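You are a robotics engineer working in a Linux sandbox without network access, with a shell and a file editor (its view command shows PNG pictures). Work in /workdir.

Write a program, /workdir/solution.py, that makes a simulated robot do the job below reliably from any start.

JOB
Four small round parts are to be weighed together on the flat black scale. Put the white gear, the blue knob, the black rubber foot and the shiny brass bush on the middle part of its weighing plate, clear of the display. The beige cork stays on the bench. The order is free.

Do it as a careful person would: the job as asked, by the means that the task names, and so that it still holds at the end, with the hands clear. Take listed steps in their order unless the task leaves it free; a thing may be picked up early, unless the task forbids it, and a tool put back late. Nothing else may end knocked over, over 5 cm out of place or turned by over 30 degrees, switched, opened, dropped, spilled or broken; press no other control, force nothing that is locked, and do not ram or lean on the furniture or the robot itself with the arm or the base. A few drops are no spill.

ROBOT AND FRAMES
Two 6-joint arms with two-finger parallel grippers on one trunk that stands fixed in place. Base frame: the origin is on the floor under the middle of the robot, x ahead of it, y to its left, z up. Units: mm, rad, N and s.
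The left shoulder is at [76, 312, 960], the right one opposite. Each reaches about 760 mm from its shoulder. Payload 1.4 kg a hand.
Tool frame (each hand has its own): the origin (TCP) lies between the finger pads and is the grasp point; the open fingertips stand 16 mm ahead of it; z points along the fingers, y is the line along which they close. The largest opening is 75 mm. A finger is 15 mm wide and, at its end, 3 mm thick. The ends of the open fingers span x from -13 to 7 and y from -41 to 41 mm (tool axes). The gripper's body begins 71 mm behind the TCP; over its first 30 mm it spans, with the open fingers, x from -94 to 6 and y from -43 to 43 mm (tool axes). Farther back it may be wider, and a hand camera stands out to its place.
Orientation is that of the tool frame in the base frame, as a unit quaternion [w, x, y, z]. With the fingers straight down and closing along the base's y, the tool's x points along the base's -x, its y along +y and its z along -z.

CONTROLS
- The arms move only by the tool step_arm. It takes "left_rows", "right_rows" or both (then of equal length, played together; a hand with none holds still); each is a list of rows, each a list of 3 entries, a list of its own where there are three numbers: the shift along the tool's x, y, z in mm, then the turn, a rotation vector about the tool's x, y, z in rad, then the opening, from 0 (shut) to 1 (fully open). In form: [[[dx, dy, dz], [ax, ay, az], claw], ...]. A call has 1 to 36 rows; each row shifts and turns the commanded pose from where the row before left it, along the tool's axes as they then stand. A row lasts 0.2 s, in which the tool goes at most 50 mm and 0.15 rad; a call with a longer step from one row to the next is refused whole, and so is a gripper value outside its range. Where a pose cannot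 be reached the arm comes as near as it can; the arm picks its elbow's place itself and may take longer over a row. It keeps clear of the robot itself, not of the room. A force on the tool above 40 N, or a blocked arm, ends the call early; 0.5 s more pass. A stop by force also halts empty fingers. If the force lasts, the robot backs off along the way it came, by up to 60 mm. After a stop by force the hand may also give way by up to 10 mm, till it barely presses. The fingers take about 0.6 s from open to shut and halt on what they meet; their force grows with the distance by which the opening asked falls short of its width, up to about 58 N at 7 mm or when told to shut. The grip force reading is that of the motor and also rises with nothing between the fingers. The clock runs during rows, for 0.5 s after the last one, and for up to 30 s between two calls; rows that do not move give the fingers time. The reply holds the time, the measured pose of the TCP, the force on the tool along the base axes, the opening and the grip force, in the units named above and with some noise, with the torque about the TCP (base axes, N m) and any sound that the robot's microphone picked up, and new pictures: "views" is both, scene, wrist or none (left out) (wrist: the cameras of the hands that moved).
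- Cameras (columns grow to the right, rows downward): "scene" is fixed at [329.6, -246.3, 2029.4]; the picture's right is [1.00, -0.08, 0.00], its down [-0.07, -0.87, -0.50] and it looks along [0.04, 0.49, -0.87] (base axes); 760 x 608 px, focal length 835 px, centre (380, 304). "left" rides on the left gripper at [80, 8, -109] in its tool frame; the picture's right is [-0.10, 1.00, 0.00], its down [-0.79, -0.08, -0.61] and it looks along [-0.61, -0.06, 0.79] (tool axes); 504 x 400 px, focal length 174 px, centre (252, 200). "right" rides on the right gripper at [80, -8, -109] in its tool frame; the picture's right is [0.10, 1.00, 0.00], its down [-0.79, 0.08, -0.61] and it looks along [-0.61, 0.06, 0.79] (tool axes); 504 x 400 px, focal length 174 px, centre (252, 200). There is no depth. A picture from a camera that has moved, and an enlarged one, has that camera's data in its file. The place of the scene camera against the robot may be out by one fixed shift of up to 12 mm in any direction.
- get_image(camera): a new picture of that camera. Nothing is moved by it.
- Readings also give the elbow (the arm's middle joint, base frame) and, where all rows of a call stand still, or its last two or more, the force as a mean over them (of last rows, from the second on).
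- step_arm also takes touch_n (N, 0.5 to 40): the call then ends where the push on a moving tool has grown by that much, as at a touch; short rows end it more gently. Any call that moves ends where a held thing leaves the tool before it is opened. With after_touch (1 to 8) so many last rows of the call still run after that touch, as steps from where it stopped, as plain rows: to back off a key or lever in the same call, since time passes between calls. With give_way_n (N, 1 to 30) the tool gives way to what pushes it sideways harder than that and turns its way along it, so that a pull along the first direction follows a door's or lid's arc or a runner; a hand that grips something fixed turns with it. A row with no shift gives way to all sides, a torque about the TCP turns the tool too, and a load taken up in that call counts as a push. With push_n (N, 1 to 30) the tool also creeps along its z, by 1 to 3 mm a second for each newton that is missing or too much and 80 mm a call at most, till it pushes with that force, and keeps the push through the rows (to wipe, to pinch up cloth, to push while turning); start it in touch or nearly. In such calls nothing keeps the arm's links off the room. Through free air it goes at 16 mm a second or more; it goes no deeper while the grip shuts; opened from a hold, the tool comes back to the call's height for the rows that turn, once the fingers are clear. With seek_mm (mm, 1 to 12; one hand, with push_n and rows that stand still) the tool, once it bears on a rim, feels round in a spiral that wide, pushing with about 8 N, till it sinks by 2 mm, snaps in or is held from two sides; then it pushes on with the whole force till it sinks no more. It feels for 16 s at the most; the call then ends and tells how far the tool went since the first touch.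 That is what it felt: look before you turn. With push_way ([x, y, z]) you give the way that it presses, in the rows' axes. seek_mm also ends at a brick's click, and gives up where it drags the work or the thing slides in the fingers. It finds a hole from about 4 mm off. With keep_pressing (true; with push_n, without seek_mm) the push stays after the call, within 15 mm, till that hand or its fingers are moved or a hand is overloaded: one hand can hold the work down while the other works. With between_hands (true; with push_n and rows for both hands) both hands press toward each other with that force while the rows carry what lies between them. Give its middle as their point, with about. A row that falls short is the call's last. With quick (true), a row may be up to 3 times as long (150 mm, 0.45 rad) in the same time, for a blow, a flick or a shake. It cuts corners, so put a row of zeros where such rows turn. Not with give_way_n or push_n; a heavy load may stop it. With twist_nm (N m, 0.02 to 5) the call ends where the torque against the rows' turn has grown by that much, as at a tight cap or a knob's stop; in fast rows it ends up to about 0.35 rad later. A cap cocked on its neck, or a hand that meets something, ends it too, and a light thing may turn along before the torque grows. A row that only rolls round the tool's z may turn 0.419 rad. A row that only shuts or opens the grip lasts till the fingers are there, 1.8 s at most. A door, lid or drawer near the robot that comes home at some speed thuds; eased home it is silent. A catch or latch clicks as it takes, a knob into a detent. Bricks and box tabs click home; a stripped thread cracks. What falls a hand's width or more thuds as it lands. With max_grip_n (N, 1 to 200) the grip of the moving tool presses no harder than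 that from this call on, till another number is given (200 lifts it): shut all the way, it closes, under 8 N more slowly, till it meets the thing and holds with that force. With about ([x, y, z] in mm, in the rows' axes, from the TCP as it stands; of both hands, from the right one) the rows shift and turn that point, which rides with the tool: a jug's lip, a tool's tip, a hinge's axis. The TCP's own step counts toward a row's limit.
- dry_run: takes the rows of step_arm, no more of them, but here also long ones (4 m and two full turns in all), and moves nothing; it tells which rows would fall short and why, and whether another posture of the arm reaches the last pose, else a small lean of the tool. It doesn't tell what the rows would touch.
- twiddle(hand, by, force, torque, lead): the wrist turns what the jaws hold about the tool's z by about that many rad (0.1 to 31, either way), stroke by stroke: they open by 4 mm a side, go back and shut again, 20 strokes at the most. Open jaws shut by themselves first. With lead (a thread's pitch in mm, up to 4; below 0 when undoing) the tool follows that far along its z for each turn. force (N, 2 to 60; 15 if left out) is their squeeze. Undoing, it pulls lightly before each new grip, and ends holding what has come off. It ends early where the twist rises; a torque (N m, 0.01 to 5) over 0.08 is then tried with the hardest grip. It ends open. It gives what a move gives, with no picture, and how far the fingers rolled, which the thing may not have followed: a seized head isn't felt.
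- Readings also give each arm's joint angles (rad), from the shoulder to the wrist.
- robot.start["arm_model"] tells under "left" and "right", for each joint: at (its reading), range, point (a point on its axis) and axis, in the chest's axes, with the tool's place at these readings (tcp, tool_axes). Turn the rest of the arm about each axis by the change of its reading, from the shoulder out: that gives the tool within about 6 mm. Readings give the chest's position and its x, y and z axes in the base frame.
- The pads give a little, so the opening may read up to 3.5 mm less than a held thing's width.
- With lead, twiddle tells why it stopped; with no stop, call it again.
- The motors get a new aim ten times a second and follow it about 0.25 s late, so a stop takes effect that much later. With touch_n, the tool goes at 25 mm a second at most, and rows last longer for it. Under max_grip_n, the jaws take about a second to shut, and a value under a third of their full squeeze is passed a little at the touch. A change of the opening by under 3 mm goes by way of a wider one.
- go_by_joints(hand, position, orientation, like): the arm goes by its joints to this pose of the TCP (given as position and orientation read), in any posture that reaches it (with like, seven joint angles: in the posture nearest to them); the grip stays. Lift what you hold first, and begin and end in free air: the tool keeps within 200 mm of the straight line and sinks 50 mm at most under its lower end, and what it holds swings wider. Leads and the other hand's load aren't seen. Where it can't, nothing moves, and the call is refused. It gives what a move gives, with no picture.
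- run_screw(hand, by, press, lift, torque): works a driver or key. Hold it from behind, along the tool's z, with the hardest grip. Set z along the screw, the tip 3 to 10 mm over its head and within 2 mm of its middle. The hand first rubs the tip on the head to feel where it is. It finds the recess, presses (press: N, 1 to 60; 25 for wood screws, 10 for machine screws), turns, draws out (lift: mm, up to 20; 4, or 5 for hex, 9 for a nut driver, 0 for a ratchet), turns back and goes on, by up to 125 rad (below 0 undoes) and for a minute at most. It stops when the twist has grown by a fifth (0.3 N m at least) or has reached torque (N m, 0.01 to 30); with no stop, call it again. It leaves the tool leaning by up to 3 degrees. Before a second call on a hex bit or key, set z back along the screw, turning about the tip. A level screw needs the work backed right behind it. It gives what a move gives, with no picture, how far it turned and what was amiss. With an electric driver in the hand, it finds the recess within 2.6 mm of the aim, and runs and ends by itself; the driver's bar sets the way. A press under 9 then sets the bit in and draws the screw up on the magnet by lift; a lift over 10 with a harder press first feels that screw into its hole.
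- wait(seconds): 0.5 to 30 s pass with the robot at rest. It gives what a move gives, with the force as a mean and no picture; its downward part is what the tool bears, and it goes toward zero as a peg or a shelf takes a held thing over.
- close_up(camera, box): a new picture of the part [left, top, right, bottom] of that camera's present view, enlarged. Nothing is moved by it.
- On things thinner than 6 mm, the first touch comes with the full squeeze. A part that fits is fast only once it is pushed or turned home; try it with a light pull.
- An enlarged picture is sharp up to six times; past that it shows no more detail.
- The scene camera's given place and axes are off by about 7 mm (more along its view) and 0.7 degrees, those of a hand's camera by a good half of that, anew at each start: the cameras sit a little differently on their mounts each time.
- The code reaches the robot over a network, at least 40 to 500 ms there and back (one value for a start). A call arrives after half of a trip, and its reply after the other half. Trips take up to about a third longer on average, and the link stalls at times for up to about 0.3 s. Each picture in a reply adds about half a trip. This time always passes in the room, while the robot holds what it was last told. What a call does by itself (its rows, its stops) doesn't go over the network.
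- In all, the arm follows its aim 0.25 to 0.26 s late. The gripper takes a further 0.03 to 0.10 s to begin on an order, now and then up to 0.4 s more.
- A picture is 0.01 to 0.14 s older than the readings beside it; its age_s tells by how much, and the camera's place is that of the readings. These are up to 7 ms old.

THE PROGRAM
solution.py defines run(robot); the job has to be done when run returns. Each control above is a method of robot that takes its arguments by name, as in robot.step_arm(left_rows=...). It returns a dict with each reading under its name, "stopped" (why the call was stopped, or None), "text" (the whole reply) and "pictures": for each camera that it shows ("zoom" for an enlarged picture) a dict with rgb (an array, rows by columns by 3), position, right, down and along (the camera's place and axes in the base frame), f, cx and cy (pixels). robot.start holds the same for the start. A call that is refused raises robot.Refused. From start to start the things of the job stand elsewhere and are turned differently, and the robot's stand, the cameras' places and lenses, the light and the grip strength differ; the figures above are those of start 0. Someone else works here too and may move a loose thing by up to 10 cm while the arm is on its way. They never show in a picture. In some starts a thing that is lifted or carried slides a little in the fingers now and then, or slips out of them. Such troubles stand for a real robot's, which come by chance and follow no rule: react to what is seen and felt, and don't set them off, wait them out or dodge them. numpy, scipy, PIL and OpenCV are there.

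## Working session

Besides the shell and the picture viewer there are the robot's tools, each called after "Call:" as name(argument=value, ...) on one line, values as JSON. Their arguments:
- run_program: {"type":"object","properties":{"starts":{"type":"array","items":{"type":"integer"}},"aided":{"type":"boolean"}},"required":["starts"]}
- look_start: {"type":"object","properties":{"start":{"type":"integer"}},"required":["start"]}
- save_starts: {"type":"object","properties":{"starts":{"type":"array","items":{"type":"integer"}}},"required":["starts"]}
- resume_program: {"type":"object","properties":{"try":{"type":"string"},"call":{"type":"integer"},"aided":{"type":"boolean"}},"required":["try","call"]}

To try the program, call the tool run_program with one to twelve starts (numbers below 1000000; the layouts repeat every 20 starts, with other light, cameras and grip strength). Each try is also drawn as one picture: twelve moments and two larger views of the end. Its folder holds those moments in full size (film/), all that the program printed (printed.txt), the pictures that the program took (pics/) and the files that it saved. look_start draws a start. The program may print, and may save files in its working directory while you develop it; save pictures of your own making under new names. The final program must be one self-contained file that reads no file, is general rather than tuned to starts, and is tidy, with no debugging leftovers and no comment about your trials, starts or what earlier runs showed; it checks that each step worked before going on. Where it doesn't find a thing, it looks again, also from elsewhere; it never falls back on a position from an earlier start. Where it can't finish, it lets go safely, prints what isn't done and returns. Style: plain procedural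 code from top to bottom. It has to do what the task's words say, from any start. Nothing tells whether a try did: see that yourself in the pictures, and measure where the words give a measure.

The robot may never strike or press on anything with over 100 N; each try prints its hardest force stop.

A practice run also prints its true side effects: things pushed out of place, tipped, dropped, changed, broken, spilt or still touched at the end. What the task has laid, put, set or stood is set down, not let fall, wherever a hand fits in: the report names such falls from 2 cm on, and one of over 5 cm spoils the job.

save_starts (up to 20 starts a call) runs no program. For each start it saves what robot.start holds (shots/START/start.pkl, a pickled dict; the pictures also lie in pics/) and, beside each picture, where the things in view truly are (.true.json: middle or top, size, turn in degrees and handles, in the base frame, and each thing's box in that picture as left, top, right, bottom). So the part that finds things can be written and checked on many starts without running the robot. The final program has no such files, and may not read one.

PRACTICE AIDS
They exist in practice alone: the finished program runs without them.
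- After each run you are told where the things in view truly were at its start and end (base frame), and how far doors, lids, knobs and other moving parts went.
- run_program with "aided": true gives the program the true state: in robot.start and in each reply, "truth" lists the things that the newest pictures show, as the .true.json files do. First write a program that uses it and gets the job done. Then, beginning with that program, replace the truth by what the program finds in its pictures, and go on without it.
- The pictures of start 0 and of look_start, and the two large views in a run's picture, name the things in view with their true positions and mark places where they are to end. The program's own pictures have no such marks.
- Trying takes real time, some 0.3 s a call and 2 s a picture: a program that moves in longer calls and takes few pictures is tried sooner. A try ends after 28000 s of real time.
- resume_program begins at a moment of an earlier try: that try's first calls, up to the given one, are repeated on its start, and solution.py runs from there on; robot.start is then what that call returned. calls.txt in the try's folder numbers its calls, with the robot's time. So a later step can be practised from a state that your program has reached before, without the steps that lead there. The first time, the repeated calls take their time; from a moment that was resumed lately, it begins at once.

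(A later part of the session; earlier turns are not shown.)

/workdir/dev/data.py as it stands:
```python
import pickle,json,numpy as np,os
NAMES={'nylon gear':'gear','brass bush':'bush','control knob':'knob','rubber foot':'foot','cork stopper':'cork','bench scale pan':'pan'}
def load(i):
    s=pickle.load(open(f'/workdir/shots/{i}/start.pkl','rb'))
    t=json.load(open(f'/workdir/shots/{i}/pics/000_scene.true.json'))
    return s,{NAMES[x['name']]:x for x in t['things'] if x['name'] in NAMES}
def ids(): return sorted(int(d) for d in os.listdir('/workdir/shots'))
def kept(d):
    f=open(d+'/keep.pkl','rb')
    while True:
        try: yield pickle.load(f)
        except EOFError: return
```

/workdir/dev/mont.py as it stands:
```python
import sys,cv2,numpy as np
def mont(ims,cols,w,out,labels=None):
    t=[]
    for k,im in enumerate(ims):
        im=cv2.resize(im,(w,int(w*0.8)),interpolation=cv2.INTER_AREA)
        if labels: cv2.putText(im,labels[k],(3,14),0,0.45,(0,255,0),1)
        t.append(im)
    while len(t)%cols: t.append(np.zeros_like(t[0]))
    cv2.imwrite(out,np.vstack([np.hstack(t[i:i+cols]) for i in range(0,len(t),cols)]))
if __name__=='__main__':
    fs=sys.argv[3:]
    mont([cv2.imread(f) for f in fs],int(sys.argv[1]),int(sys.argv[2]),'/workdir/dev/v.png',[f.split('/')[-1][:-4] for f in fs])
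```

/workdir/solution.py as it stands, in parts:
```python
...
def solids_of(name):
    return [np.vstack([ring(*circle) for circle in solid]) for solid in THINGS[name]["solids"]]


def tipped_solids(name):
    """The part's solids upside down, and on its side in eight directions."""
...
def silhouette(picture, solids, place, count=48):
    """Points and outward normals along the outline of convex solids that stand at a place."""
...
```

Call:
run_program(starts=[1,7,8,6,10,4,3,18], aided=true)

```text
start 1: the program ran to its end; ended at 1272 s after 421 calls; force stops 0; side effects: brass bush was let fall 2 cm into its place; picture: runs/022_start1/film.png
truly, at the start (base frame, mm): nylon gear middle [395.0, 205.0, 926.0], turned -90.0 degrees; bench scale pan top [578.0, -18.0, 938.0], turned -90.0 degrees; brass bush middle [429.0, -183.0, 929.0], turned 174.0 degrees; control knob middle [613.0, 119.0, 929.0], turned -153.0 degrees; rubber foot middle [492.0, 149.0, 927.0], turned 23.0 degrees; bench scale tare button middle [474.0, -73.0, 939.0], slid to -0.0 (shut 0.0, open 2.0); bench scale middle [560.0, -18.0, 929.0], turned -90.0 degrees
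truly, at the end (base frame, mm): nylon gear middle [641.0, -26.0, 944.0], turned -13.0 degrees; bench scale pan top [578.0, -18.0, 938.0], turned -90.0 degrees; brass bush middle [613.0, -18.0, 947.0], turned 12.0 degrees; control knob middle [618.0, 31.0, 947.0], turned -56.0 degrees; rubber foot middle [554.0, 11.0, 945.0], turned 73.0 degrees; bench scale tare button middle [474.0, -73.0, 939.0], slid to -0.0 (shut 0.0, open 2.0); cork stopper middle [600.0, -198.0, 931.0], turned -90.0 degrees; bench scale middle [560.0, -18.0, 929.0], turned -90.0 degrees
truly, parts that move: bench scale tare button slides from 0 (shut) to 2 (open) mm: -0 at the start, -0 to -0 on the way, -0 at the end
staged drop of gear
staged drop of knob
staged drop of bush
staged drop of foot
The bush isn't where it was seen.
The bush isn't where it was seen.
The bush isn't where it was seen.
The bush isn't where it was seen.
The bush isn't where it was seen.
The bush isn't where it was seen.
The bush isn't where it was seen.
The bush isn't where it was seen.
The bush isn't where it was seen.
Not done: the gear isn't on the middle of the plate.
The knob is 5 mm within the middle of the plate.
The foot is 24 mm within the middle of the plate.
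The bush is 24 mm within the middle of the plate.

start 7: the program ran to its end; ended at 402 s after 163 calls; force stops 0; side effects: none; picture: runs/022_start7/film.png
truly, at the start (base frame, mm): nylon gear middle [410.0, 244.0, 926.0], turned -121.0 degrees; bench scale pan top [578.0, 8.0, 938.0], turned -90.0 degrees; brass bush middle [376.0, 110.0, 929.0], turned -72.0 degrees; control knob middle [650.0, 272.0, 929.0], turned -59.0 degrees; rubber foot middle [452.0, 139.0, 927.0], turned -1.0 degrees; printer start button middle [310.0, 646.0, 967.0], slid to -0.0 (shut 0.0, open 3.0); printer door middle [186.0, 643.0, 1170.0], turned to 0.0 degrees (shut 0.0, open 115.0); bench scale tare button middle [474.0, -47.0, 939.0], slid to -0.0 (shut 0.0, open 2.0); bench scale middle [560.0, 8.0, 929.0], turned -90.0 degrees; printer heater dial middle [50.0, 641.0, 956.0], turned to 0.0 degrees (shut 0.0, open 90.0)
truly, at the end (base frame, mm): nylon gear middle [606.0, 57.0, 954.0], turned 0.0 degrees; bench scale pan top [578.0, 8.0, 938.0], turned -90.0 degrees; brass bush middle [621.0, 25.0, 947.0], turned 71.0 degrees; control knob middle [548.0, -21.0, 950.0], turned -31.0 degrees; rubber foot middle [560.0, 35.0, 945.0], turned 98.0 degrees; bench scale tare button middle [474.0, -47.0, 939.0], slid to -0.0 (shut 0.0, open 2.0); printer start button middle [310.0, 646.0, 967.0], slid to -0.0 (shut 0.0, open 3.0); printer door middle [186.0, 643.0, 1170.0], turned to 0.0 degrees (shut 0.0, open 115.0); cork stopper middle [600.0, -172.0, 931.0], turned -90.0 degrees; printer heater dial middle [50.0, 641.0, 956.0], turned to 0.0 degrees (shut 0.0, open 90.0); bench scale middle [560.0, 8.0, 929.0], turned -90.0 degrees
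truly, parts that move: printer start button slides from 0 (shut) to 3 (open) mm: -0 at the start, -0 to -0 on the way, -0 at the end; printer door turns from 0 (shut) to 115 (open) degrees: 0 at the start, 0 to 0 on the way, 0 at the end; bench scale tare button slides from 0 (shut) to 2 (open) mm: -0 at the start, -0 to -0 on the way, -0 at the end; printer heater dial turns from 0 (shut) to 90 (open) degrees: 0 at the start, 0 to 0 on the way, 0 at the end
staged drop of knob
staged drop of bush
staged drop of foot
staged drop of gear
The gear is 1 mm within the middle of the plate.
The knob is 22 mm within the middle of the plate.
The foot is 28 mm within the middle of the plate.
The bush is 19 mm within the middle of the plate.

start 8: the program ran to its end; ended at 398 s after 188 calls; force stops 0; side effects: none; picture: runs/022_start8/film.png
truly, at the start (base frame, mm): nylon gear middle [526.0, 256.0, 926.0], turned -103.0 degrees; bench scale pan top [578.0, -50.0, 938.0], turned -90.0 degrees; brass bush middle [513.0, -162.0, 929.0], turned -81.0 degrees; control knob middle [636.0, 269.0, 929.0], turned 178.0 degrees; rubber foot middle [519.0, 126.0, 927.0], turned -26.0 degrees; bench scale tare button middle [474.0, -105.0, 939.0], slid to -0.0 (shut 0.0, open 2.0); cork stopper middle [600.0, -230.0, 931.0], turned -90.0 degrees; bench scale middle [560.0, -50.0, 929.0], turned -90.0 degrees
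truly, at the end (base frame, mm): nylon gear middle [623.0, -32.0, 944.0], turned -33.0 degrees; bench scale pan top [578.0, -50.0, 938.0], turned -90.0 degrees; brass bush middle [542.0, -88.0, 947.0], turned 87.0 degrees; control knob middle [556.0, -46.0, 947.0], turned -143.0 degrees; rubber foot middle [598.0, -82.0, 945.0], turned 52.0 degrees; bench scale tare button middle [474.0, -105.0, 939.0], slid to -0.0 (shut 0.0, open 2.0); cork stopper middle [600.0, -230.0, 931.0], turned -90.0 degrees; bench scale middle [560.0, -50.0, 929.0], turned -90.0 degrees
truly, parts that move: bench scale tare button slides from 0 (shut) to 2 (open) mm: -0 at the start, -0 to -0 on the way, -0 at the end; front case latch turns from 0 (shut) to 80 (open) degrees: 0 at the start, 0 to 0 on the way, 0 at the end
staged drop of gear
staged drop of foot
staged drop of knob
The right arm stopped early: out of reach
The right arm stopped early: out of reach
staged drop of bush
The gear is 7 mm within the middle of the plate.
The knob is 32 mm within the middle of the plate.
The foot is 22 mm within the middle of the plate.
The bush is 27 mm within the middle of the plate.

start 6: the program ran to its end; ended at 407 s after 195 calls; force stops 0; side effects: none; picture: runs/022_start6/film.png
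truly, at the start (base frame, mm): nylon gear middle [526.0, 377.0, 926.0], turned -169.0 degrees; bench scale pan top [530.0, 130.0, 938.0], turned -90.0 degrees; brass bush middle [348.0, 139.0, 929.0], turned -6.0 degrees; control knob middle [590.0, 333.0, 929.0], turned -129.0 degrees; rubber foot middle [396.0, 284.0, 927.0], turned 95.0 degrees; printer heater dial middle [50.0, 641.0, 956.0], turned to 0.0 degrees (shut 0.0, open 90.0); printer door middle [186.0, 643.0, 1170.0], turned to 0.0 degrees (shut 0.0, open 115.0); printer start button middle [310.0, 646.0, 967.0], slid to -0.0 (shut 0.0, open 3.0); build plate middle [180.0, 851.0, 1018.0], slid to -0.0 (shut 0.0, open 200.0); filament printer middle [219.0, 840.0, 1171.0], turned 0.0 degrees
truly, at the end (base frame, mm): nylon gear middle [558.0, 156.0, 944.0], turned -128.0 degrees; bench scale pan top [530.0, 130.0, 938.0], turned -90.0 degrees; brass bush middle [528.0, 98.0, 947.0], turned -151.0 degrees; control knob middle [491.0, 161.0, 947.0], turned -71.0 degrees; rubber foot middle [495.0, 94.0, 945.0], turned 149.0 degrees; bench scale tare button middle [426.0, 75.0, 939.0], slid to -0.0 (shut 0.0, open 2.0); bench scale middle [512.0, 130.0, 929.0], turned -90.0 degrees; printer start button middle [310.0, 646.0, 967.0], slid to -0.0 (shut 0.0, open 3.0); printer door middle [186.0, 643.0, 1170.0], turned to 0.0 degrees (shut 0.0, open 115.0); printer heater dial middle [50.0, 641.0, 956.0], turned to 0.0 degrees (shut 0.0, open 90.0); cork stopper middle [552.0, -50.0, 931.0], turned -90.0 degrees
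truly, parts that move: printer heater dial turns from 0 (shut) to 90 (open) degrees: 0 at the start, 0 to 0 on the way, 0 at the end; printer door turns from 0 (shut) to 115 (open) degrees: 0 at the start, 0 to 0 on the way, 0 at the end; printer start button slides from 0 (shut) to 3 (open) mm: -0 at the start, -0 to -0 on the way, -0 at the end; build plate slides from 0 (shut) to 200 (open) mm: -0 at the start, -0 to -0 on the way, -0 at the end; bench scale tare button slides from 0 (shut) to 2 (open) mm: -0 at the start, -0 to -0 on the way, -0 at the end
staged drop of knob
staged drop of foot
staged drop of bush
staged drop of gear
The gear is 23 mm within the middle of the plate.
The knob is 15 mm within the middle of the plate.
The foot is 14 mm within the middle of the plate.
The bush is 32 mm within the middle of the plate.

start 10: the program ran to its end; ended at 491 s after 212 calls; force stops 0; side effects: none; picture: runs/022_start10/film.png
truly, at the start (base frame, mm): nylon gear middle [382.0, 384.0, 926.0], turned -129.0 degrees; bench scale pan top [578.0, 209.0, 938.0], turned -90.0 degrees; brass bush middle [379.0, 136.0, 929.0], turned -111.0 degrees; control knob middle [624.0, 362.0, 929.0], turned -40.0 degrees; rubber foot middle [348.0, 300.0, 927.0], turned 15.0 degrees; bench scale tare button middle [474.0, 154.0, 939.0], slid to -0.0 (shut 0.0, open 2.0); bench scale middle [560.0, 209.0, 929.0], turned -90.0 degrees; printer start button middle [310.0, 646.0, 967.0], slid to -0.0 (shut 0.0, open 3.0); printer door middle [186.0, 643.0, 1170.0], turned to 0.0 degrees (shut 0.0, open 115.0); cork stopper middle [600.0, 29.0, 931.0], turned -90.0 degrees
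truly, at the end (base frame, mm): nylon gear middle [585.0, 237.0, 944.0], turned -53.0 degrees; bench scale pan top [578.0, 209.0, 938.0], turned -90.0 degrees; brass bush middle [539.0, 249.0, 947.0], turned -35.0 degrees; control knob middle [555.0, 180.0, 947.0], turned 11.0 degrees; rubber foot middle [617.0, 271.0, 945.0], turned -70.0 degrees; bench scale tare button middle [474.0, 154.0, 939.0], slid to -0.0 (shut 0.0, open 2.0); bench scale middle [560.0, 209.0, 929.0], turned -90.0 degrees; printer start button middle [310.0, 646.0, 967.0], slid to -0.0 (shut 0.0, open 3.0); printer door middle [186.0, 643.0, 1170.0], turned to 0.0 degrees (shut 0.0, open 115.0)
truly, parts that move: bench scale tare button slides from 0 (shut) to 2 (open) mm: -0 at the start, -0 to -0 on the way, -0 at the end; printer start button slides from 0 (shut) to 3 (open) mm: -0 at the start, -0 to -0 on the way, -0 at the end; printer door turns from 0 (shut) to 115 (open) degrees: 0 at the start, 0 to 0 on the way, 0 at the end
staged drop of knob
staged drop of foot
staged drop of bush
staged drop of gear
The foot isn't where it was seen.
The foot isn't where it was seen.
The foot isn't where it was seen.
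The foot isn't where it was seen.
The foot isn't where it was seen.
The foot isn't where it was seen.
The foot isn't where it was seen.
The foot isn't where it was seen.
The foot isn't where it was seen.
The gear is 25 mm within the middle of the plate.
The knob is 25 mm within the middle of the plate.
Not done: the foot isn't on the middle of the plate.
The bush is 22 mm within the middle of the plate.

start 4: the program ran to its end; ended at 492 s after 216 calls; force stops 0; side effects: none; picture: runs/022_start4/film.png
truly, at the start (base frame, mm): nylon gear middle [402.0, 457.0, 926.0], turned 1.0 degrees; bench scale pan top [609.0, 230.0, 938.0], turned -90.0 degrees; brass bush middle [375.0, 102.0, 929.0], turned 145.0 degrees; control knob middle [634.0, 387.0, 929.0], turned -78.0 degrees; rubber foot middle [568.0, 369.0, 927.0], turned -93.0 degrees; printer door middle [186.0, 743.0, 1170.0], turned to 0.0 degrees (shut 0.0, open 115.0); printer start button middle [310.0, 746.0, 967.0], slid to -0.0 (shut 0.0, open 3.0); build plate middle [180.0, 951.0, 1018.0], slid to -0.0 (shut 0.0, open 200.0); filament printer middle [219.0, 940.0, 1171.0], turned 0.0 degrees
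truly, at the end (base frame, mm): nylon gear middle [587.0, 258.0, 944.0], turned 84.0 degrees; bench scale pan top [609.0, 230.0, 938.0], turned -90.0 degrees; brass bush middle [644.0, 261.0, 947.0], turned -3.0 degrees; control knob middle [638.0, 206.0, 947.0], turned -20.0 degrees; rubber foot middle [592.0, 329.0, 933.0], turned -159.0 degrees; bench scale tare button middle [505.0, 175.0, 939.0], slid to -0.0 (shut 0.0, open 2.0); bench scale middle [591.0, 230.0, 929.0], turned -90.0 degrees
truly, parts that move: printer door turns from 0 (shut) to 115 (open) degrees: 0 at the start, 0 to 0 on the way, 0 at the end; printer start button slides from 0 (shut) to 3 (open) mm: -0 at the start, -0 to -0 on the way, -0 at the end; build plate slides from 0 (shut) to 200 (open) mm: -0 at the start, -0 to -0 on the way, -0 at the end; bench scale tare button slides from 0 (shut) to 2 (open) mm: -0 at the start, -0 to -0 on the way, -0 at the end
staged drop of knob
staged drop of foot
staged drop of bush
staged drop of gear
The grip missed the bush.
The gear is 24 mm within the middle of the plate.
The knob is 26 mm within the middle of the plate.
Not done: the foot isn't on the middle of the plate.
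The bush is 24 mm within the middle of the plate.

start 3: the program ran to its end; ended at 727 s after 328 calls; force stops 0; side effects: none; picture: runs/022_start3/film.png
truly, at the start (base frame, mm): nylon gear middle [577.0, 406.0, 926.0], turned 113.0 degrees; bench scale pan top [578.0, 175.0, 938.0], turned -90.0 degrees; brass bush middle [422.0, 175.0, 929.0], turned -39.0 degrees; control knob middle [660.0, 336.0, 929.0], turned -96.0 degrees; rubber foot middle [415.0, 282.0, 927.0], turned 98.0 degrees; bench scale tare button middle [474.0, 120.0, 939.0], slid to -0.0 (shut 0.0, open 2.0); bench scale middle [560.0, 175.0, 929.0], turned -90.0 degrees; printer start button middle [310.0, 646.0, 967.0], slid to -0.0 (shut 0.0, open 3.0); printer door middle [186.0, 643.0, 1170.0], turned to 0.0 degrees (shut 0.0, open 115.0); printer heater dial middle [50.0, 641.0, 956.0], turned to 0.0 degrees (shut 0.0, open 90.0); cork stopper middle [600.0, -5.0, 931.0], turned -90.0 degrees
truly, at the end (base frame, mm): nylon gear middle [615.0, 205.0, 944.0], turned -117.0 degrees; bench scale pan top [578.0, 175.0, 938.0], turned -90.0 degrees; brass bush middle [581.0, 147.0, 947.0], turned 88.0 degrees; control knob middle [550.0, 207.0, 947.0], turned -57.0 degrees; rubber foot middle [534.0, 142.0, 945.0], turned 180.0 degrees; bench scale tare button middle [474.0, 120.0, 939.0], slid to -0.0 (shut 0.0, open 2.0); bench scale middle [560.0, 175.0, 929.0], turned -90.0 degrees; printer start button middle [310.0, 646.0, 967.0], slid to -0.0 (shut 0.0, open 3.0); printer door middle [186.0, 643.0, 1170.0], turned to 0.0 degrees (shut 0.0, open 115.0); printer heater dial middle [50.0, 641.0, 956.0], turned to 0.0 degrees (shut 0.0, open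 90.0)
truly, parts that move: bench scale tare button slides from 0 (shut) to 2 (open) mm: -0 at the start, -0 to -0 on the way, -0 at the end; printer start button slides from 0 (shut) to 3 (open) mm: -0 at the start, -0 to -0 on the way, -0 at the end; printer door turns from 0 (shut) to 115 (open) degrees: 0 at the start, 0 to 0 on the way, 0 at the end; printer heater dial turns from 0 (shut) to 90 (open) degrees: 0 at the start, 0 to 0 on the way, 0 at the end
staged drop of knob
staged drop of foot
staged drop of bush
staged drop of gear
The foot isn't where it was seen.
The gear is 15 mm within the middle of the plate.
The knob is 23 mm within the middle of the plate.
The foot is 10 mm within the middle of the plate.
The bush is 36 mm within the middle of the plate.

start 18: the program ran to its end; ended at 754 s after 313 calls; force stops 0; side effects: none; picture: runs/022_start18/film.png
truly, at the start (base frame, mm): nylon gear middle [385.0, 274.0, 926.0], turned 159.0 degrees; bench scale pan top [578.0, 153.0, 938.0], turned -90.0 degrees; brass bush middle [396.0, 155.0, 929.0], turned 147.0 degrees; control knob middle [629.0, 468.0, 929.0], turned -1.0 degrees; rubber foot middle [394.0, 329.0, 927.0], turned 35.0 degrees; bench scale tare button middle [474.0, 98.0, 939.0], slid to -0.0 (shut 0.0, open 2.0); bench scale middle [560.0, 153.0, 929.0], turned -90.0 degrees; cork stopper middle [600.0, -27.0, 931.0], turned -90.0 degrees
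truly, at the end (base frame, mm): nylon gear middle [611.0, 134.0, 944.0], turned 171.0 degrees; bench scale pan top [578.0, 153.0, 938.0], turned -90.0 degrees; brass bush middle [431.0, 155.0, 929.0], turned 8.0 degrees; control knob middle [603.0, 98.0, 947.0], turned 19.0 degrees; rubber foot middle [609.0, 183.0, 945.0], turned 34.0 degrees; bench scale tare button middle [474.0, 98.0, 939.0], slid to -0.0 (shut 0.0, open 2.0); bench scale middle [560.0, 153.0, 929.0], turned -90.0 degrees
truly, parts that move: bench scale tare button slides from 0 (shut) to 2 (open) mm: -0 at the start, -0 to -0 on the way, -0 at the end
staged drop of foot
staged drop of bush
staged drop of gear
staged drop of knob
The bush isn't where it was seen.
The bush isn't where it was seen.
The bush isn't where it was seen.
The bush isn't where it was seen.
The grip missed the knob.
The gear is 18 mm within the middle of the plate.
Not done: the knob isn't on the middle of the plate.
The foot is 24 mm within the middle of the plate.
Not done: the bush isn't on the middle of the plate.
```

```bash
cd /workdir && cat > dev/vfail.py <<'E'
import sys,os,glob; sys.path.insert(0,'/workdir/dev'); sys.path.insert(0,'/workdir')
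os.chdir('/tmp')
import solution as S, numpy as np, cv2
from data import kept
from mont import mont
ims=[];lab=[]
for d in sorted(glob.glob('/workdir/runs/'+sys.argv[1])):
    cnt={}
    for i,k in enumerate(k for k in kept(d) if k[1]=='look'):
        pic,_,name,guess,across,along,place,support,rest=k
        if support>float(sys.argv[2]): continue
        cnt[name]=cnt.get(name,0)+1
        if cnt[name]>2: continue
        so=([S.solids_of(name)]+S.tipped_solids(name))[rest]
        im=cv2.cvtColor(pic['rgb'],cv2.COLOR_RGB2BGR).copy()
        for pl,c in((guess,(255,0,0)),(place,(0,0,255))):
            for p in S.silhouette(pic,so,pl)[0][::2]: cv2.circle(im,tuple(int(round(x)) for x in p),2,c,-1)
        ims.append(im); lab.append(f'{d[-7:]} {i} {name} {support:.2f} r{rest}')
mont(ims[:16],4,380,'/workdir/dev/v.png',lab[:16])
E
python3 dev/vfail.py '022_*' 0.7
```

```text
(no output)
```

View /workdir/dev/v.png

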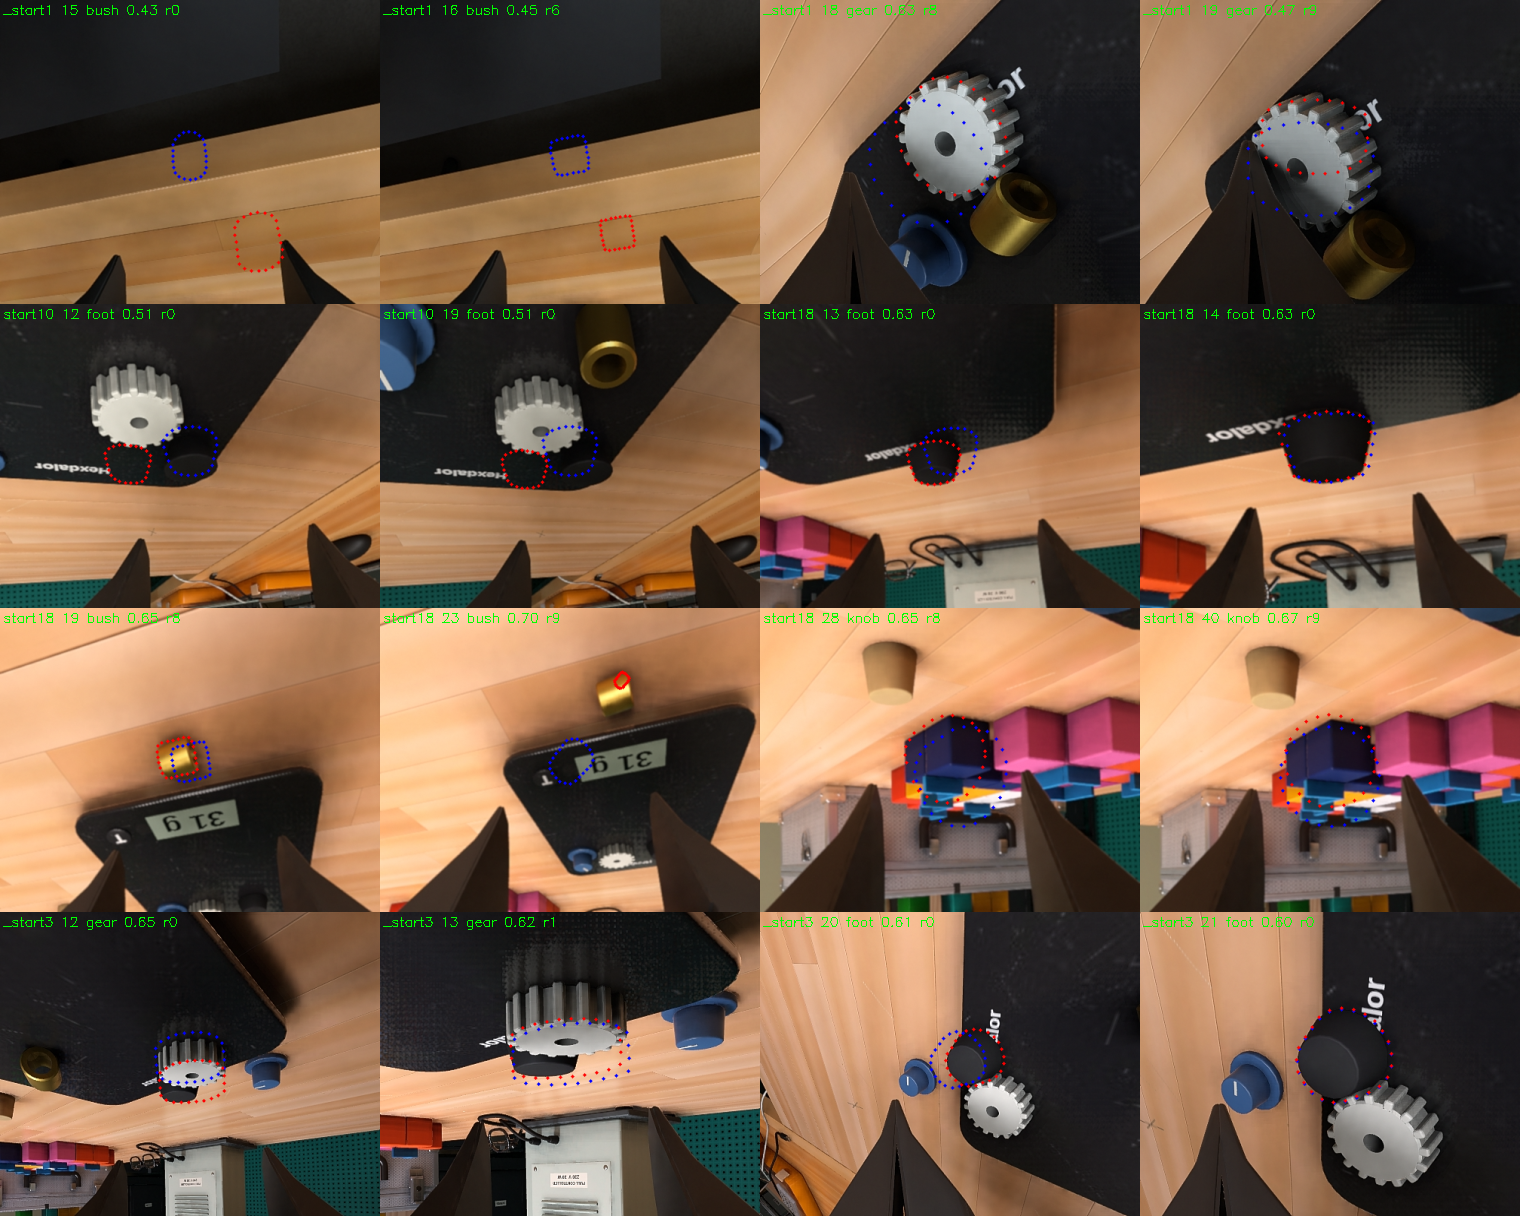

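```bash
cd /workdir && cat dev/mk.sh && wc -l dev/p*.py dev/dbg.py && cat dev/p0_head.py dev/dbg.py dev/p1_motion.py dev/p2_fit.py
```

```text
cd /workdir; cat dev/p0_head.py dev/dbg.py dev/p1_motion.py dev/p2_fit.py dev/p3_scene.py dev/p4_hand.py dev/p5_plan.py dev/p6_do.py > solution.py
   56 dev/p0_head.py
  197 dev/p1_motion.py
  130 dev/p2_fit.py
  229 dev/p3_scene.py
   70 dev/p4_hand.py
  130 dev/p5_plan.py
  249 dev/p6_do.py
   18 dev/dbg.py
 1079 total
"""Put the gear, the knob, the rubber foot and the brass bush on the middle of the scale.

The scene camera finds the things, a hand camera aims each grip, and touch ends each
setting down. A pose is [x, y, z, heading, lean, roll]: the fingers lean from straight
down toward the heading, and with no roll they close level. Units are mm and rad.
"""
import itertools

import cv2
import numpy as np
from scipy import ndimage, optimize
from scipy.spatial.transform import Rotation

BENCH = 920.0
UP = np.array([0.0, 0.0, 1.0])
DARK = [(-1.5, 0, 0), (0, -1.5, 0)]

# solids: the thing as stacked cones of (radius, height) rings; grip: the opening that
# holds it; tips: the height of the fingertips over its underside in that grip.
THINGS = {
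    "gear": dict(radius=19, height=12, rim=(13.5, 21, 11), faint=40, grip=32, opening=54, tips=2.0, tints=[(-3, 0, 3), (0, 0, 1)],
                 solids=[[(19, 0.3), (19, 11.4)]]),
    "knob": dict(radius=16, height=18, rim=(14.5, 18, 3), faint=20, grip=20, opening=48, tips=8.0, tints=[(-1.5, 0, 1.5), (0, -3, 3)],
                 solids=[[(15.6, 0), (15.6, 3), (14.1, 4.1)], [(10.4, 4), (9.8, 16.6), (8.8, 17.6)]]),
    "foot": dict(radius=15.5, height=14, rim=(10.6, 13.4, 13.5), faint=8, grip=29, opening=48, tips=2.0, tints=DARK,
                 solids=[[(15.2, 0), (15.2, 1), (11.8, 13.5)]]),
    "bush": dict(radius=9, height=18, rim=(4, 7.2, 17.5), faint=40, grip=17, opening=40, tips=4.0, tints=[(0, 0, -3.5), (1.5, 0, -3)],
                 solids=[[(8.3, 0), (9.2, 1), (9.2, 17.2), (8.3, 18.2)]]),
    "cork": dict(radius=14, height=22, solids=[[(14, 0), (12, 22)]]),
}
PARTS = ("gear", "knob", "foot", "bush")

# The scale's own x runs from its display end to its far end.
SCALE_HALF = np.array([110.0, 85.0])
SCALE_CORNER = 20.0
SCALE_HEIGHT = 18.0
DISPLAY_X = -86.0
BUTTON = np.array([-86.0, -55.0, 0.0])
MIDDLE_X = 18.0
MIDDLE_HALF = 70.0

FULL_OPENING = 75.0
GRIP_N = 28.0
LEAVING_SPARE = 15.0
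FINGERTIPS = np.array([3.0, 0.0, 16.0])
TRAVEL_Z = BENCH + 95.0
UPPER_ARM, FOREARM, WRIST_LINK, HAND_LENGTH, HAND_OFFSET = 264.0, 252.2, 74.0, 166.3, 44.0
SHOULDER_OFFSET = 20.0
LEAST_SLACK = 3.0
LEANS = np.radians(np.arange(15.0, 56.0, 2.5))
PRESS = 13.0
CARRY_GAP = 23.0
EASY_REACH = 590.0
MOST_TRIES = 10


# ---- debugging
import pickle
np.set_printoptions(precision=1,suppress=True,linewidth=220)
LOGF=open('log.txt','w')
def note(*a):
    print(*a,file=LOGF,flush=True)
NAMES={'nylon gear':'gear','brass bush':'bush','control knob':'knob','rubber foot':'foot','cork stopper':'cork','bench scale pan':'pan'}
def truth(r):
    t=r.get('truth') or []; t=t['things'] if isinstance(t,dict) else t
    return {NAMES[x['name']]:np.array(x.get('centre',x.get('top')),float) for x in t if x['name'] in NAMES}

TRF=open('trace.txt','w')
def trace(arm,n,r):
    print(r['time_s'],arm['name'],n,'cmd',arm['pose'][:3],np.degrees(arm['pose'][3:]),'miss',arm['position']-arm['pose'][:3],'w',arm['width'],'F',r[arm['name']+'_force'],'slack %.0f'%reach_left(arm,arm['pose'])[0],r['text'] if r['stopped'] else '',file=TRF,flush=True)
KEEP=open('keep.pkl','wb')
def keep(*a):
    pickle.dump([dict(a[0]),*a[1:]],KEEP); KEEP.flush()

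# ---------------------------------------------------------------- moving an arm

def tool_axes(poses):
    """The tool's axes, as columns, at one pose or many."""
    angles = poses[..., 3:] * [1, -1, 1] + [0, np.pi, 0]
    return Rotation.from_euler("ZYZ", angles.reshape(-1, 3)).as_matrix().reshape(*angles.shape, 3)


def shifted(poses, shift):
    moved = np.array(poses, float)
    moved[..., :3] += shift
    return moved


def take_readings(arm, reply):
    w, x, y, z = reply[arm["name"] + "_orientation"]
    arm["position"] = np.array(reply[arm["name"] + "_position"], float)
    arm["axes"] = Rotation.from_quat([x, y, z, w]).as_matrix()
    arm["width"] = reply[arm["name"] + "_width"]


def lean_toward(arm, heading):
    return np.arctan2(arm["axes"][:, 2] @ level(heading), -arm["axes"][2, 2])


def start_from_readings(arm):
    """Take the measured pose as the commanded one, as at the start and after a stop."""
    x, y, z = arm["axes"].T
    if z[2] < -0.94:
        heading, roll = np.arctan2(-y[0], y[1]), 0.0
    else:
        heading, roll = np.arctan2(z[1], z[0]), np.arctan2(y[2], -x[2])
    arm["pose"] = np.array([*arm["position"], heading, lean_toward(arm, heading), roll])
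    arm["command"] = (arm["position"], arm["axes"])


def new_arm(robot, name):
    first_joint = robot.start["arm_model"][name]["point"][0]
    base = np.array(robot.start["chest position"]) + [first_joint[0], first_joint[1], 0]
    arm = dict(name=name, base=base, opening=FULL_OPENING, mount=None, offset=10 * UP, plate_offset=None)
    take_readings(arm, robot.start)
    start_from_readings(arm)
    return arm


def polar(arm, points):
    """Distance and bearing of points from the arm's upright axis."""
    x, y = points[..., 0] - arm["base"][0], points[..., 1] - arm["base"][1]
    return np.hypot(x, y), np.arctan2(y, x)


def level(bearing):
    return np.stack([np.cos(bearing), np.sin(bearing), np.zeros_like(bearing)], -1)


def pose_at(arm, distance, bearing, z, lean):
    x, y, _ = arm["base"] + distance * level(bearing)
    return np.array([x, y, z, bearing, lean, 0.0])


def reach_left(arm, poses):
    """How much farther the arm could stretch at each pose, and if its wrist is within range."""
    x, y, z = np.moveaxis(tool_axes(poses), -1, 0)
    wrist = poses[..., :3] - HAND_OFFSET * x - HAND_LENGTH * z
    distance, bearing = polar(arm, wrist)
    pitch = np.arctan2((z * level(bearing)).sum(-1), -z[..., 2])
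    out = distance - SHOULDER_OFFSET - WRIST_LINK * np.sin(pitch)
    up = wrist[..., 2] - arm["base"][2] + WRIST_LINK * np.cos(pitch)
    span = np.hypot(out, up)
    cosine = (span ** 2 + FOREARM ** 2 - UPPER_ARM ** 2) / (2 * span * FOREARM)
    forearm_pitch = np.arctan2(out, -up) - np.arccos(np.clip(cosine, -1, 1))
    front = np.cos(pitch)[..., None] * level(bearing) + np.sin(pitch)[..., None] * UP
    roll = np.arctan2((y * front).sum(-1), -(x * front).sum(-1))
    in_range = (forearm_pitch - pitch < 1.72) & (np.abs(roll) < 1.95) & (out > 90)
    return UPPER_ARM + FOREARM - span, in_range


def drawn_in(arm, poses, slack):
    """The poses, brought toward the arm's base where they leave it less than this slack."""
    outward = level(polar(arm, poses)[1])
    for _ in range(3):
        poses = shifted(poses, np.minimum(reach_left(arm, poses)[0] - slack, 0)[..., None] * outward)
    return poses


def above(arm, pose, height):
    """A pose so far over this one, in which an outstretched arm is stretched no farther."""
    return drawn_in(arm, shifted(pose, height * UP), np.clip(reach_left(arm, pose)[0], LEAST_SLACK + 1, 40))


def path_to(arm, goal):
    """Closely spaced poses that swing round the arm's base to the goal."""
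    start = arm["pose"]
    (r0, b0), (r1, b1) = polar(arm, start), polar(arm, goal)
    share = np.linspace(0, 1, 300)
    poses = start + share[:, None] * (goal - start)
    poses[:, :2] = (arm["base"] + (r0 + share * (r1 - r0))[:, None] * level(b0 + share * (b1 - b0)))[:, :2]
    return poses


def paced(arm, path, step):
    """One pose of the path for each row, setting off and stopping gently so that nothing sways."""
    path = drawn_in(arm, path, LEAST_SLACK)
    elbow = 2 * np.arccos(np.clip(1 - reach_left(arm, path)[0] / (UPPER_ARM + FOREARM), 0, 1))
    paces = np.column_stack([path[:, :3] / step, path[:, 3:] / 0.08, elbow / 0.08])
    rows = np.cumsum(np.linalg.norm(np.diff(paces, axis=0), axis=1) + 1e-9)
    count = int(rows[-1]) + 4
    eased = rows[-1] * (1 - np.cos(np.pi * np.arange(1, count + 1) / count)) / 2
    return path[1:][np.minimum(np.searchsorted(rows, eased), len(rows) - 1)]


def follow(robot, arm, poses):
    """Play the poses as rows and rest a moment. False if the robot ended the move early."""
    position, axes = arm["command"]
    claw = float(np.clip(arm["opening"] / FULL_OPENING, 0, 1))
    rows = []
    for pose in [*poses, poses[-1]]:
        shift = pose[:3] - position
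        turn = Rotation.from_matrix(axes.T @ tool_axes(pose)).as_rotvec()
        count = int(max(np.linalg.norm(shift) / 48, np.linalg.norm(turn) / 0.14)) + 1
        for _ in range(count):
            rows.append([(axes.T @ shift / count).tolist(), (turn / count).tolist(), claw])
            axes = axes @ Rotation.from_rotvec(turn / count).as_matrix()
        position = pose[:3]
    arm["pose"], arm["command"] = np.array(poses[-1]), (position, axes)
    for first in range(0, len(rows), 36):
        try:
            reply = robot.step_arm(**{arm["name"] + "_rows": rows[first:first + 36]}, max_grip_n=GRIP_N)
            take_readings(arm, reply)
            trace(arm, len(rows), reply)
            trouble = reply["stopped"] or ("out of reach" in reply["text"] and "out of reach")
        except robot.Refused as refusal:
            trouble = f"refused ({refusal})"
        if trouble:
            print(f"The {arm['name']} arm stopped early: {trouble}")
            start_from_readings(arm)
            return False
    return True


def move(robot, arm, goal, step=30.0):
    return follow(robot, arm, paced(arm, path_to(arm, goal), step))


def settle(robot, arm, goal, within):
    """Nudge the command till the soft joints have truly brought the tool to the goal."""
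    for _ in range(14):
        miss = goal - [*arm["position"], goal[3], lean_toward(arm, goal[3]), goal[5]]
        if np.all(np.abs(miss[:3]) < within):
            return True
        lead = (arm["pose"] + 0.7 * miss - goal) * [1, 1, 1, 0, 1, 0]
        lead = np.clip(lead, [-50, -50, -PRESS - 3, 0, -0.1, 0], [50, 50, 90, 0, 0.1, 0])
        if not move(robot, arm, goal + lead, 8.0):
            return False
    return np.all(np.abs(goal[:3] - arm["position"]) < 2.5 * np.asarray(within))


def touch_down(robot, arm, goal):
    """Sink over the goal in small steps till the tool no longer follows its command."""
    heights = [arm["position"][2]]
    while heights[-1] > goal[2] - 30:
        miss = np.clip(goal[:2] - arm["position"][:2], -2, 2)
        if not move(robot, arm, shifted(arm["pose"], [*(0.5 * miss), -3.5])):
            return False
        heights.append(arm["position"][2])
        if len(heights) > 2 and heights[-3] - heights[-1] < 2 and heights[-1] - arm["pose"][2] > PRESS:
            return True
    return False


def set_opening(robot, arm, opening):
    arm["opening"] = opening
    return follow(robot, arm, [arm["pose"]] * 2)


def rise(robot, arm):
    """Go up to the height at which the hand clears everything on the bench."""
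    missing = TRAVEL_Z - arm["pose"][2]
    goal = shifted(arm["pose"], missing * UP)
    goal[4] = max(goal[4], LEANS[0])
    return missing < 5 or move(robot, arm, goal, 14.0)


def travel(robot, arm, goal):
    """Bring the empty hand over the goal, at a safe height."""
    return rise(robot, arm) and move(robot, arm, above(arm, goal, max(TRAVEL_Z - goal[2], 0)))


def park(robot, arm, bearing=0.0):
    """Fold the arm back, out of the scene camera's view of the bench."""
    goal = pose_at(arm, 185.0, bearing, TRAVEL_Z + 15, LEANS[0])
    for _ in range(3):
        if not np.allclose(goal, arm["pose"]) and rise(robot, arm):
            arm["opening"] = FULL_OPENING
            move(robot, arm, goal)


# ---------------------------------------------------------------- fitting outlines in a picture

def camera_axes(picture):
    return np.array([picture["right"], picture["down"], picture["along"]], float)


def project(picture, points):
    """Pixel coordinates of points in the base frame."""
    seen = (points - np.asarray(picture["position"])) @ camera_axes(picture).T
    middle = np.array([picture["cx"], picture["cy"]]) - 0.5
    return middle + picture["f"] * seen[..., :2] / np.maximum(seen[..., 2:], 1.0)


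def sight_line(picture, pixel):
    """The direction in which a pixel looks, scaled to a depth of one."""
    middle = np.array([picture["cx"], picture["cy"]]) - 0.5
    return np.append((pixel - middle) / picture["f"], 1.0) @ camera_axes(picture)


def sample(image, pixels):
    """Interpolated values of a grey or colour image at [column, row] places."""
    rows = np.clip(pixels, -1, 4000).astype(np.float32).reshape(-1, *pixels.shape[-2:])
    values = cv2.remap(np.ascontiguousarray(image), rows, None, cv2.INTER_LINEAR,
                       borderMode=cv2.BORDER_REPLICATE)
    return values.reshape(pixels.shape[:-1] + image.shape[2:]).astype(np.float32)


def ramp(values, low, high):
    return np.clip((values - low) / (high - low), 0, 1)


def colour_match(name, colours):
    """How well (0 to 1) each colour fits the named part."""
    red, green, blue = np.moveaxis(colours.astype(np.float32), -1, 0)
    warmth = (red - blue) / (red + blue + 20)
    if name == "bush":
        return ramp((green - blue) / (green + blue + 20), 0.2, 0.3)
    if name == "knob":
        return ramp(warmth, -0.08, -0.14)
    return ramp(np.abs(warmth), 0.2, 0.13) * (ramp(green, 45, 80) if name == "gear" else ramp(green, 110, 80))


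def ring(radius, height=0.0, count=32):
    return radius * level(np.arange(count) * 2 * np.pi / count) + height * UP


def solids_of(name):
    return [np.vstack([ring(*circle) for circle in solid]) for solid in THINGS[name]["solids"]]


def tipped_solids(name):
    """The part's solids upside down, and on its side in eight directions."""
    rings, height = THINGS[name]["solids"], THINGS[name]["height"]
    on_side = np.pi / 2 + np.arctan((rings[0][0][0] - rings[-1][-1][0]) / height)
    rests = []
    for angles in [(np.pi, 0), *((on_side, k * np.pi / 4) for k in range(8))]:
        solids = [Rotation.from_euler("yz", angles).apply(solid - height / 2 * UP) for solid in solids_of(name)]
        rests.append([solid - np.vstack(solids)[:, 2].min() * UP for solid in solids])
    return rests


def silhouette(picture, solids, place, count=48):
    """Points and outward normals along the outline of convex solids that stand at a place."""
    hulls = [cv2.convexHull(project(picture, solid + place).astype(np.float32))[:, 0] for solid in solids]
    points, normals = [], []
    for hull in hulls:
        sides = np.roll(hull, -1, 0) - hull
        lengths = np.linalg.norm(sides, axis=1) + 1e-6
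        ends = np.cumsum(lengths)
        along = (np.arange(count) + 0.5) / count * ends[-1]
        k = np.searchsorted(ends, along)
        ways = sides[k] / lengths[k, None]
        for point, way in zip(hull[k] + ways * (along - ends[k] + lengths[k])[:, None], ways):
            if all(cv2.pointPolygonTest(other, tuple(map(float, point)), True) < -1
                   for other in hulls if other is not hull):
                points.append(point)
                normals.append([way[1], -way[0]])
    return np.array(points), np.array(normals)


def fit_outline(picture, name, outline, guess, across, along):
    """Where the outline of a part, or of the fingers, best follows the edges in the picture.

    outline(place) gives points and normals. The search goes so far across and along the line
    of sight from the guess. Gives the place and the share of the outline that is borne out.
    """
    rgb = picture["rgb"].astype(np.float32)
    if name in PARTS:
        # A tilted camera makes a part look taller or flatter, so its range comes from its width.
        tints, match, stretch = THINGS[name]["tints"], colour_match(name, rgb), 0.1
    else:
        tints, match, stretch = DARK, np.ones_like(rgb[..., 0]), 0.0
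    image = rgb @ np.float32(tints).T / np.float32(max(np.percentile(rgb[..., 0], 80), 60))
    camera = np.asarray(picture["position"])
    depth = (guess - camera) @ picture["along"]
    pixel = project(picture, guess)
    per_mm = picture["f"] / depth
    upward = project(picture, guess + UP) - pixel
    upward /= np.linalg.norm(upward)

    def place_of(at):
        return camera + (depth + at[2]) * sight_line(picture, pixel + per_mm * np.asarray(at[:2]))

    def outline_of(at):
        points, normals = outline(place_of(at))
        return points + stretch * at[3] * np.outer((points - points.mean(0)) @ upward, upward), normals

    def support(smooth, points, normals, gap, full):
        step = sample(smooth, points - gap * normals) - sample(smooth, points + gap * normals)
        within = sample(match, 0.6 * points + 0.4 * points.mean(-2, keepdims=True))
        return np.tanh(step.max(-1) / full).mean(-1) * ramp(within.mean(-1), 0.2, 0.55)

    blurred = cv2.GaussianBlur(image, (0, 0), 0.7 * per_mm)
    steps = np.arange(-across, across + 0.1, 1.5)
    shifts = np.stack(np.meshgrid(steps, steps), -1).reshape(-1, 2)
    found = []
    for farther in np.linspace(-along, along, 2 * int(along / 12) + 3):
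        points, normals = outline_of([0, 0, farther, 0])
        scores = support(blurred, points + per_mm * shifts[:, None], normals, 1.2 * per_mm, 0.5)
        found.append((scores.max(), *shifts[scores.argmax()], farther, 0))
    at = np.array(max(found)[1:])
    sharp = cv2.GaussianBlur(image, (0, 0), 0.8)
    for smooth, gap in ((blurred, per_mm), (sharp, 1.5)):
        simplex = at + np.vstack([np.zeros(4), np.diag([0.6, 0.6, 4.0, 0.5])])
        at = optimize.minimize(lambda x: 0.01 * x[3] ** 2 - support(smooth, *outline_of(x), gap, 1.0), at,
                               method="Nelder-Mead",
                               options=dict(initial_simplex=simplex, xatol=0.05, fatol=1e-3, maxfev=200)).x
    return place_of(at), support(sharp, *outline_of(at), max(per_mm, 2.5), 0.35)
```

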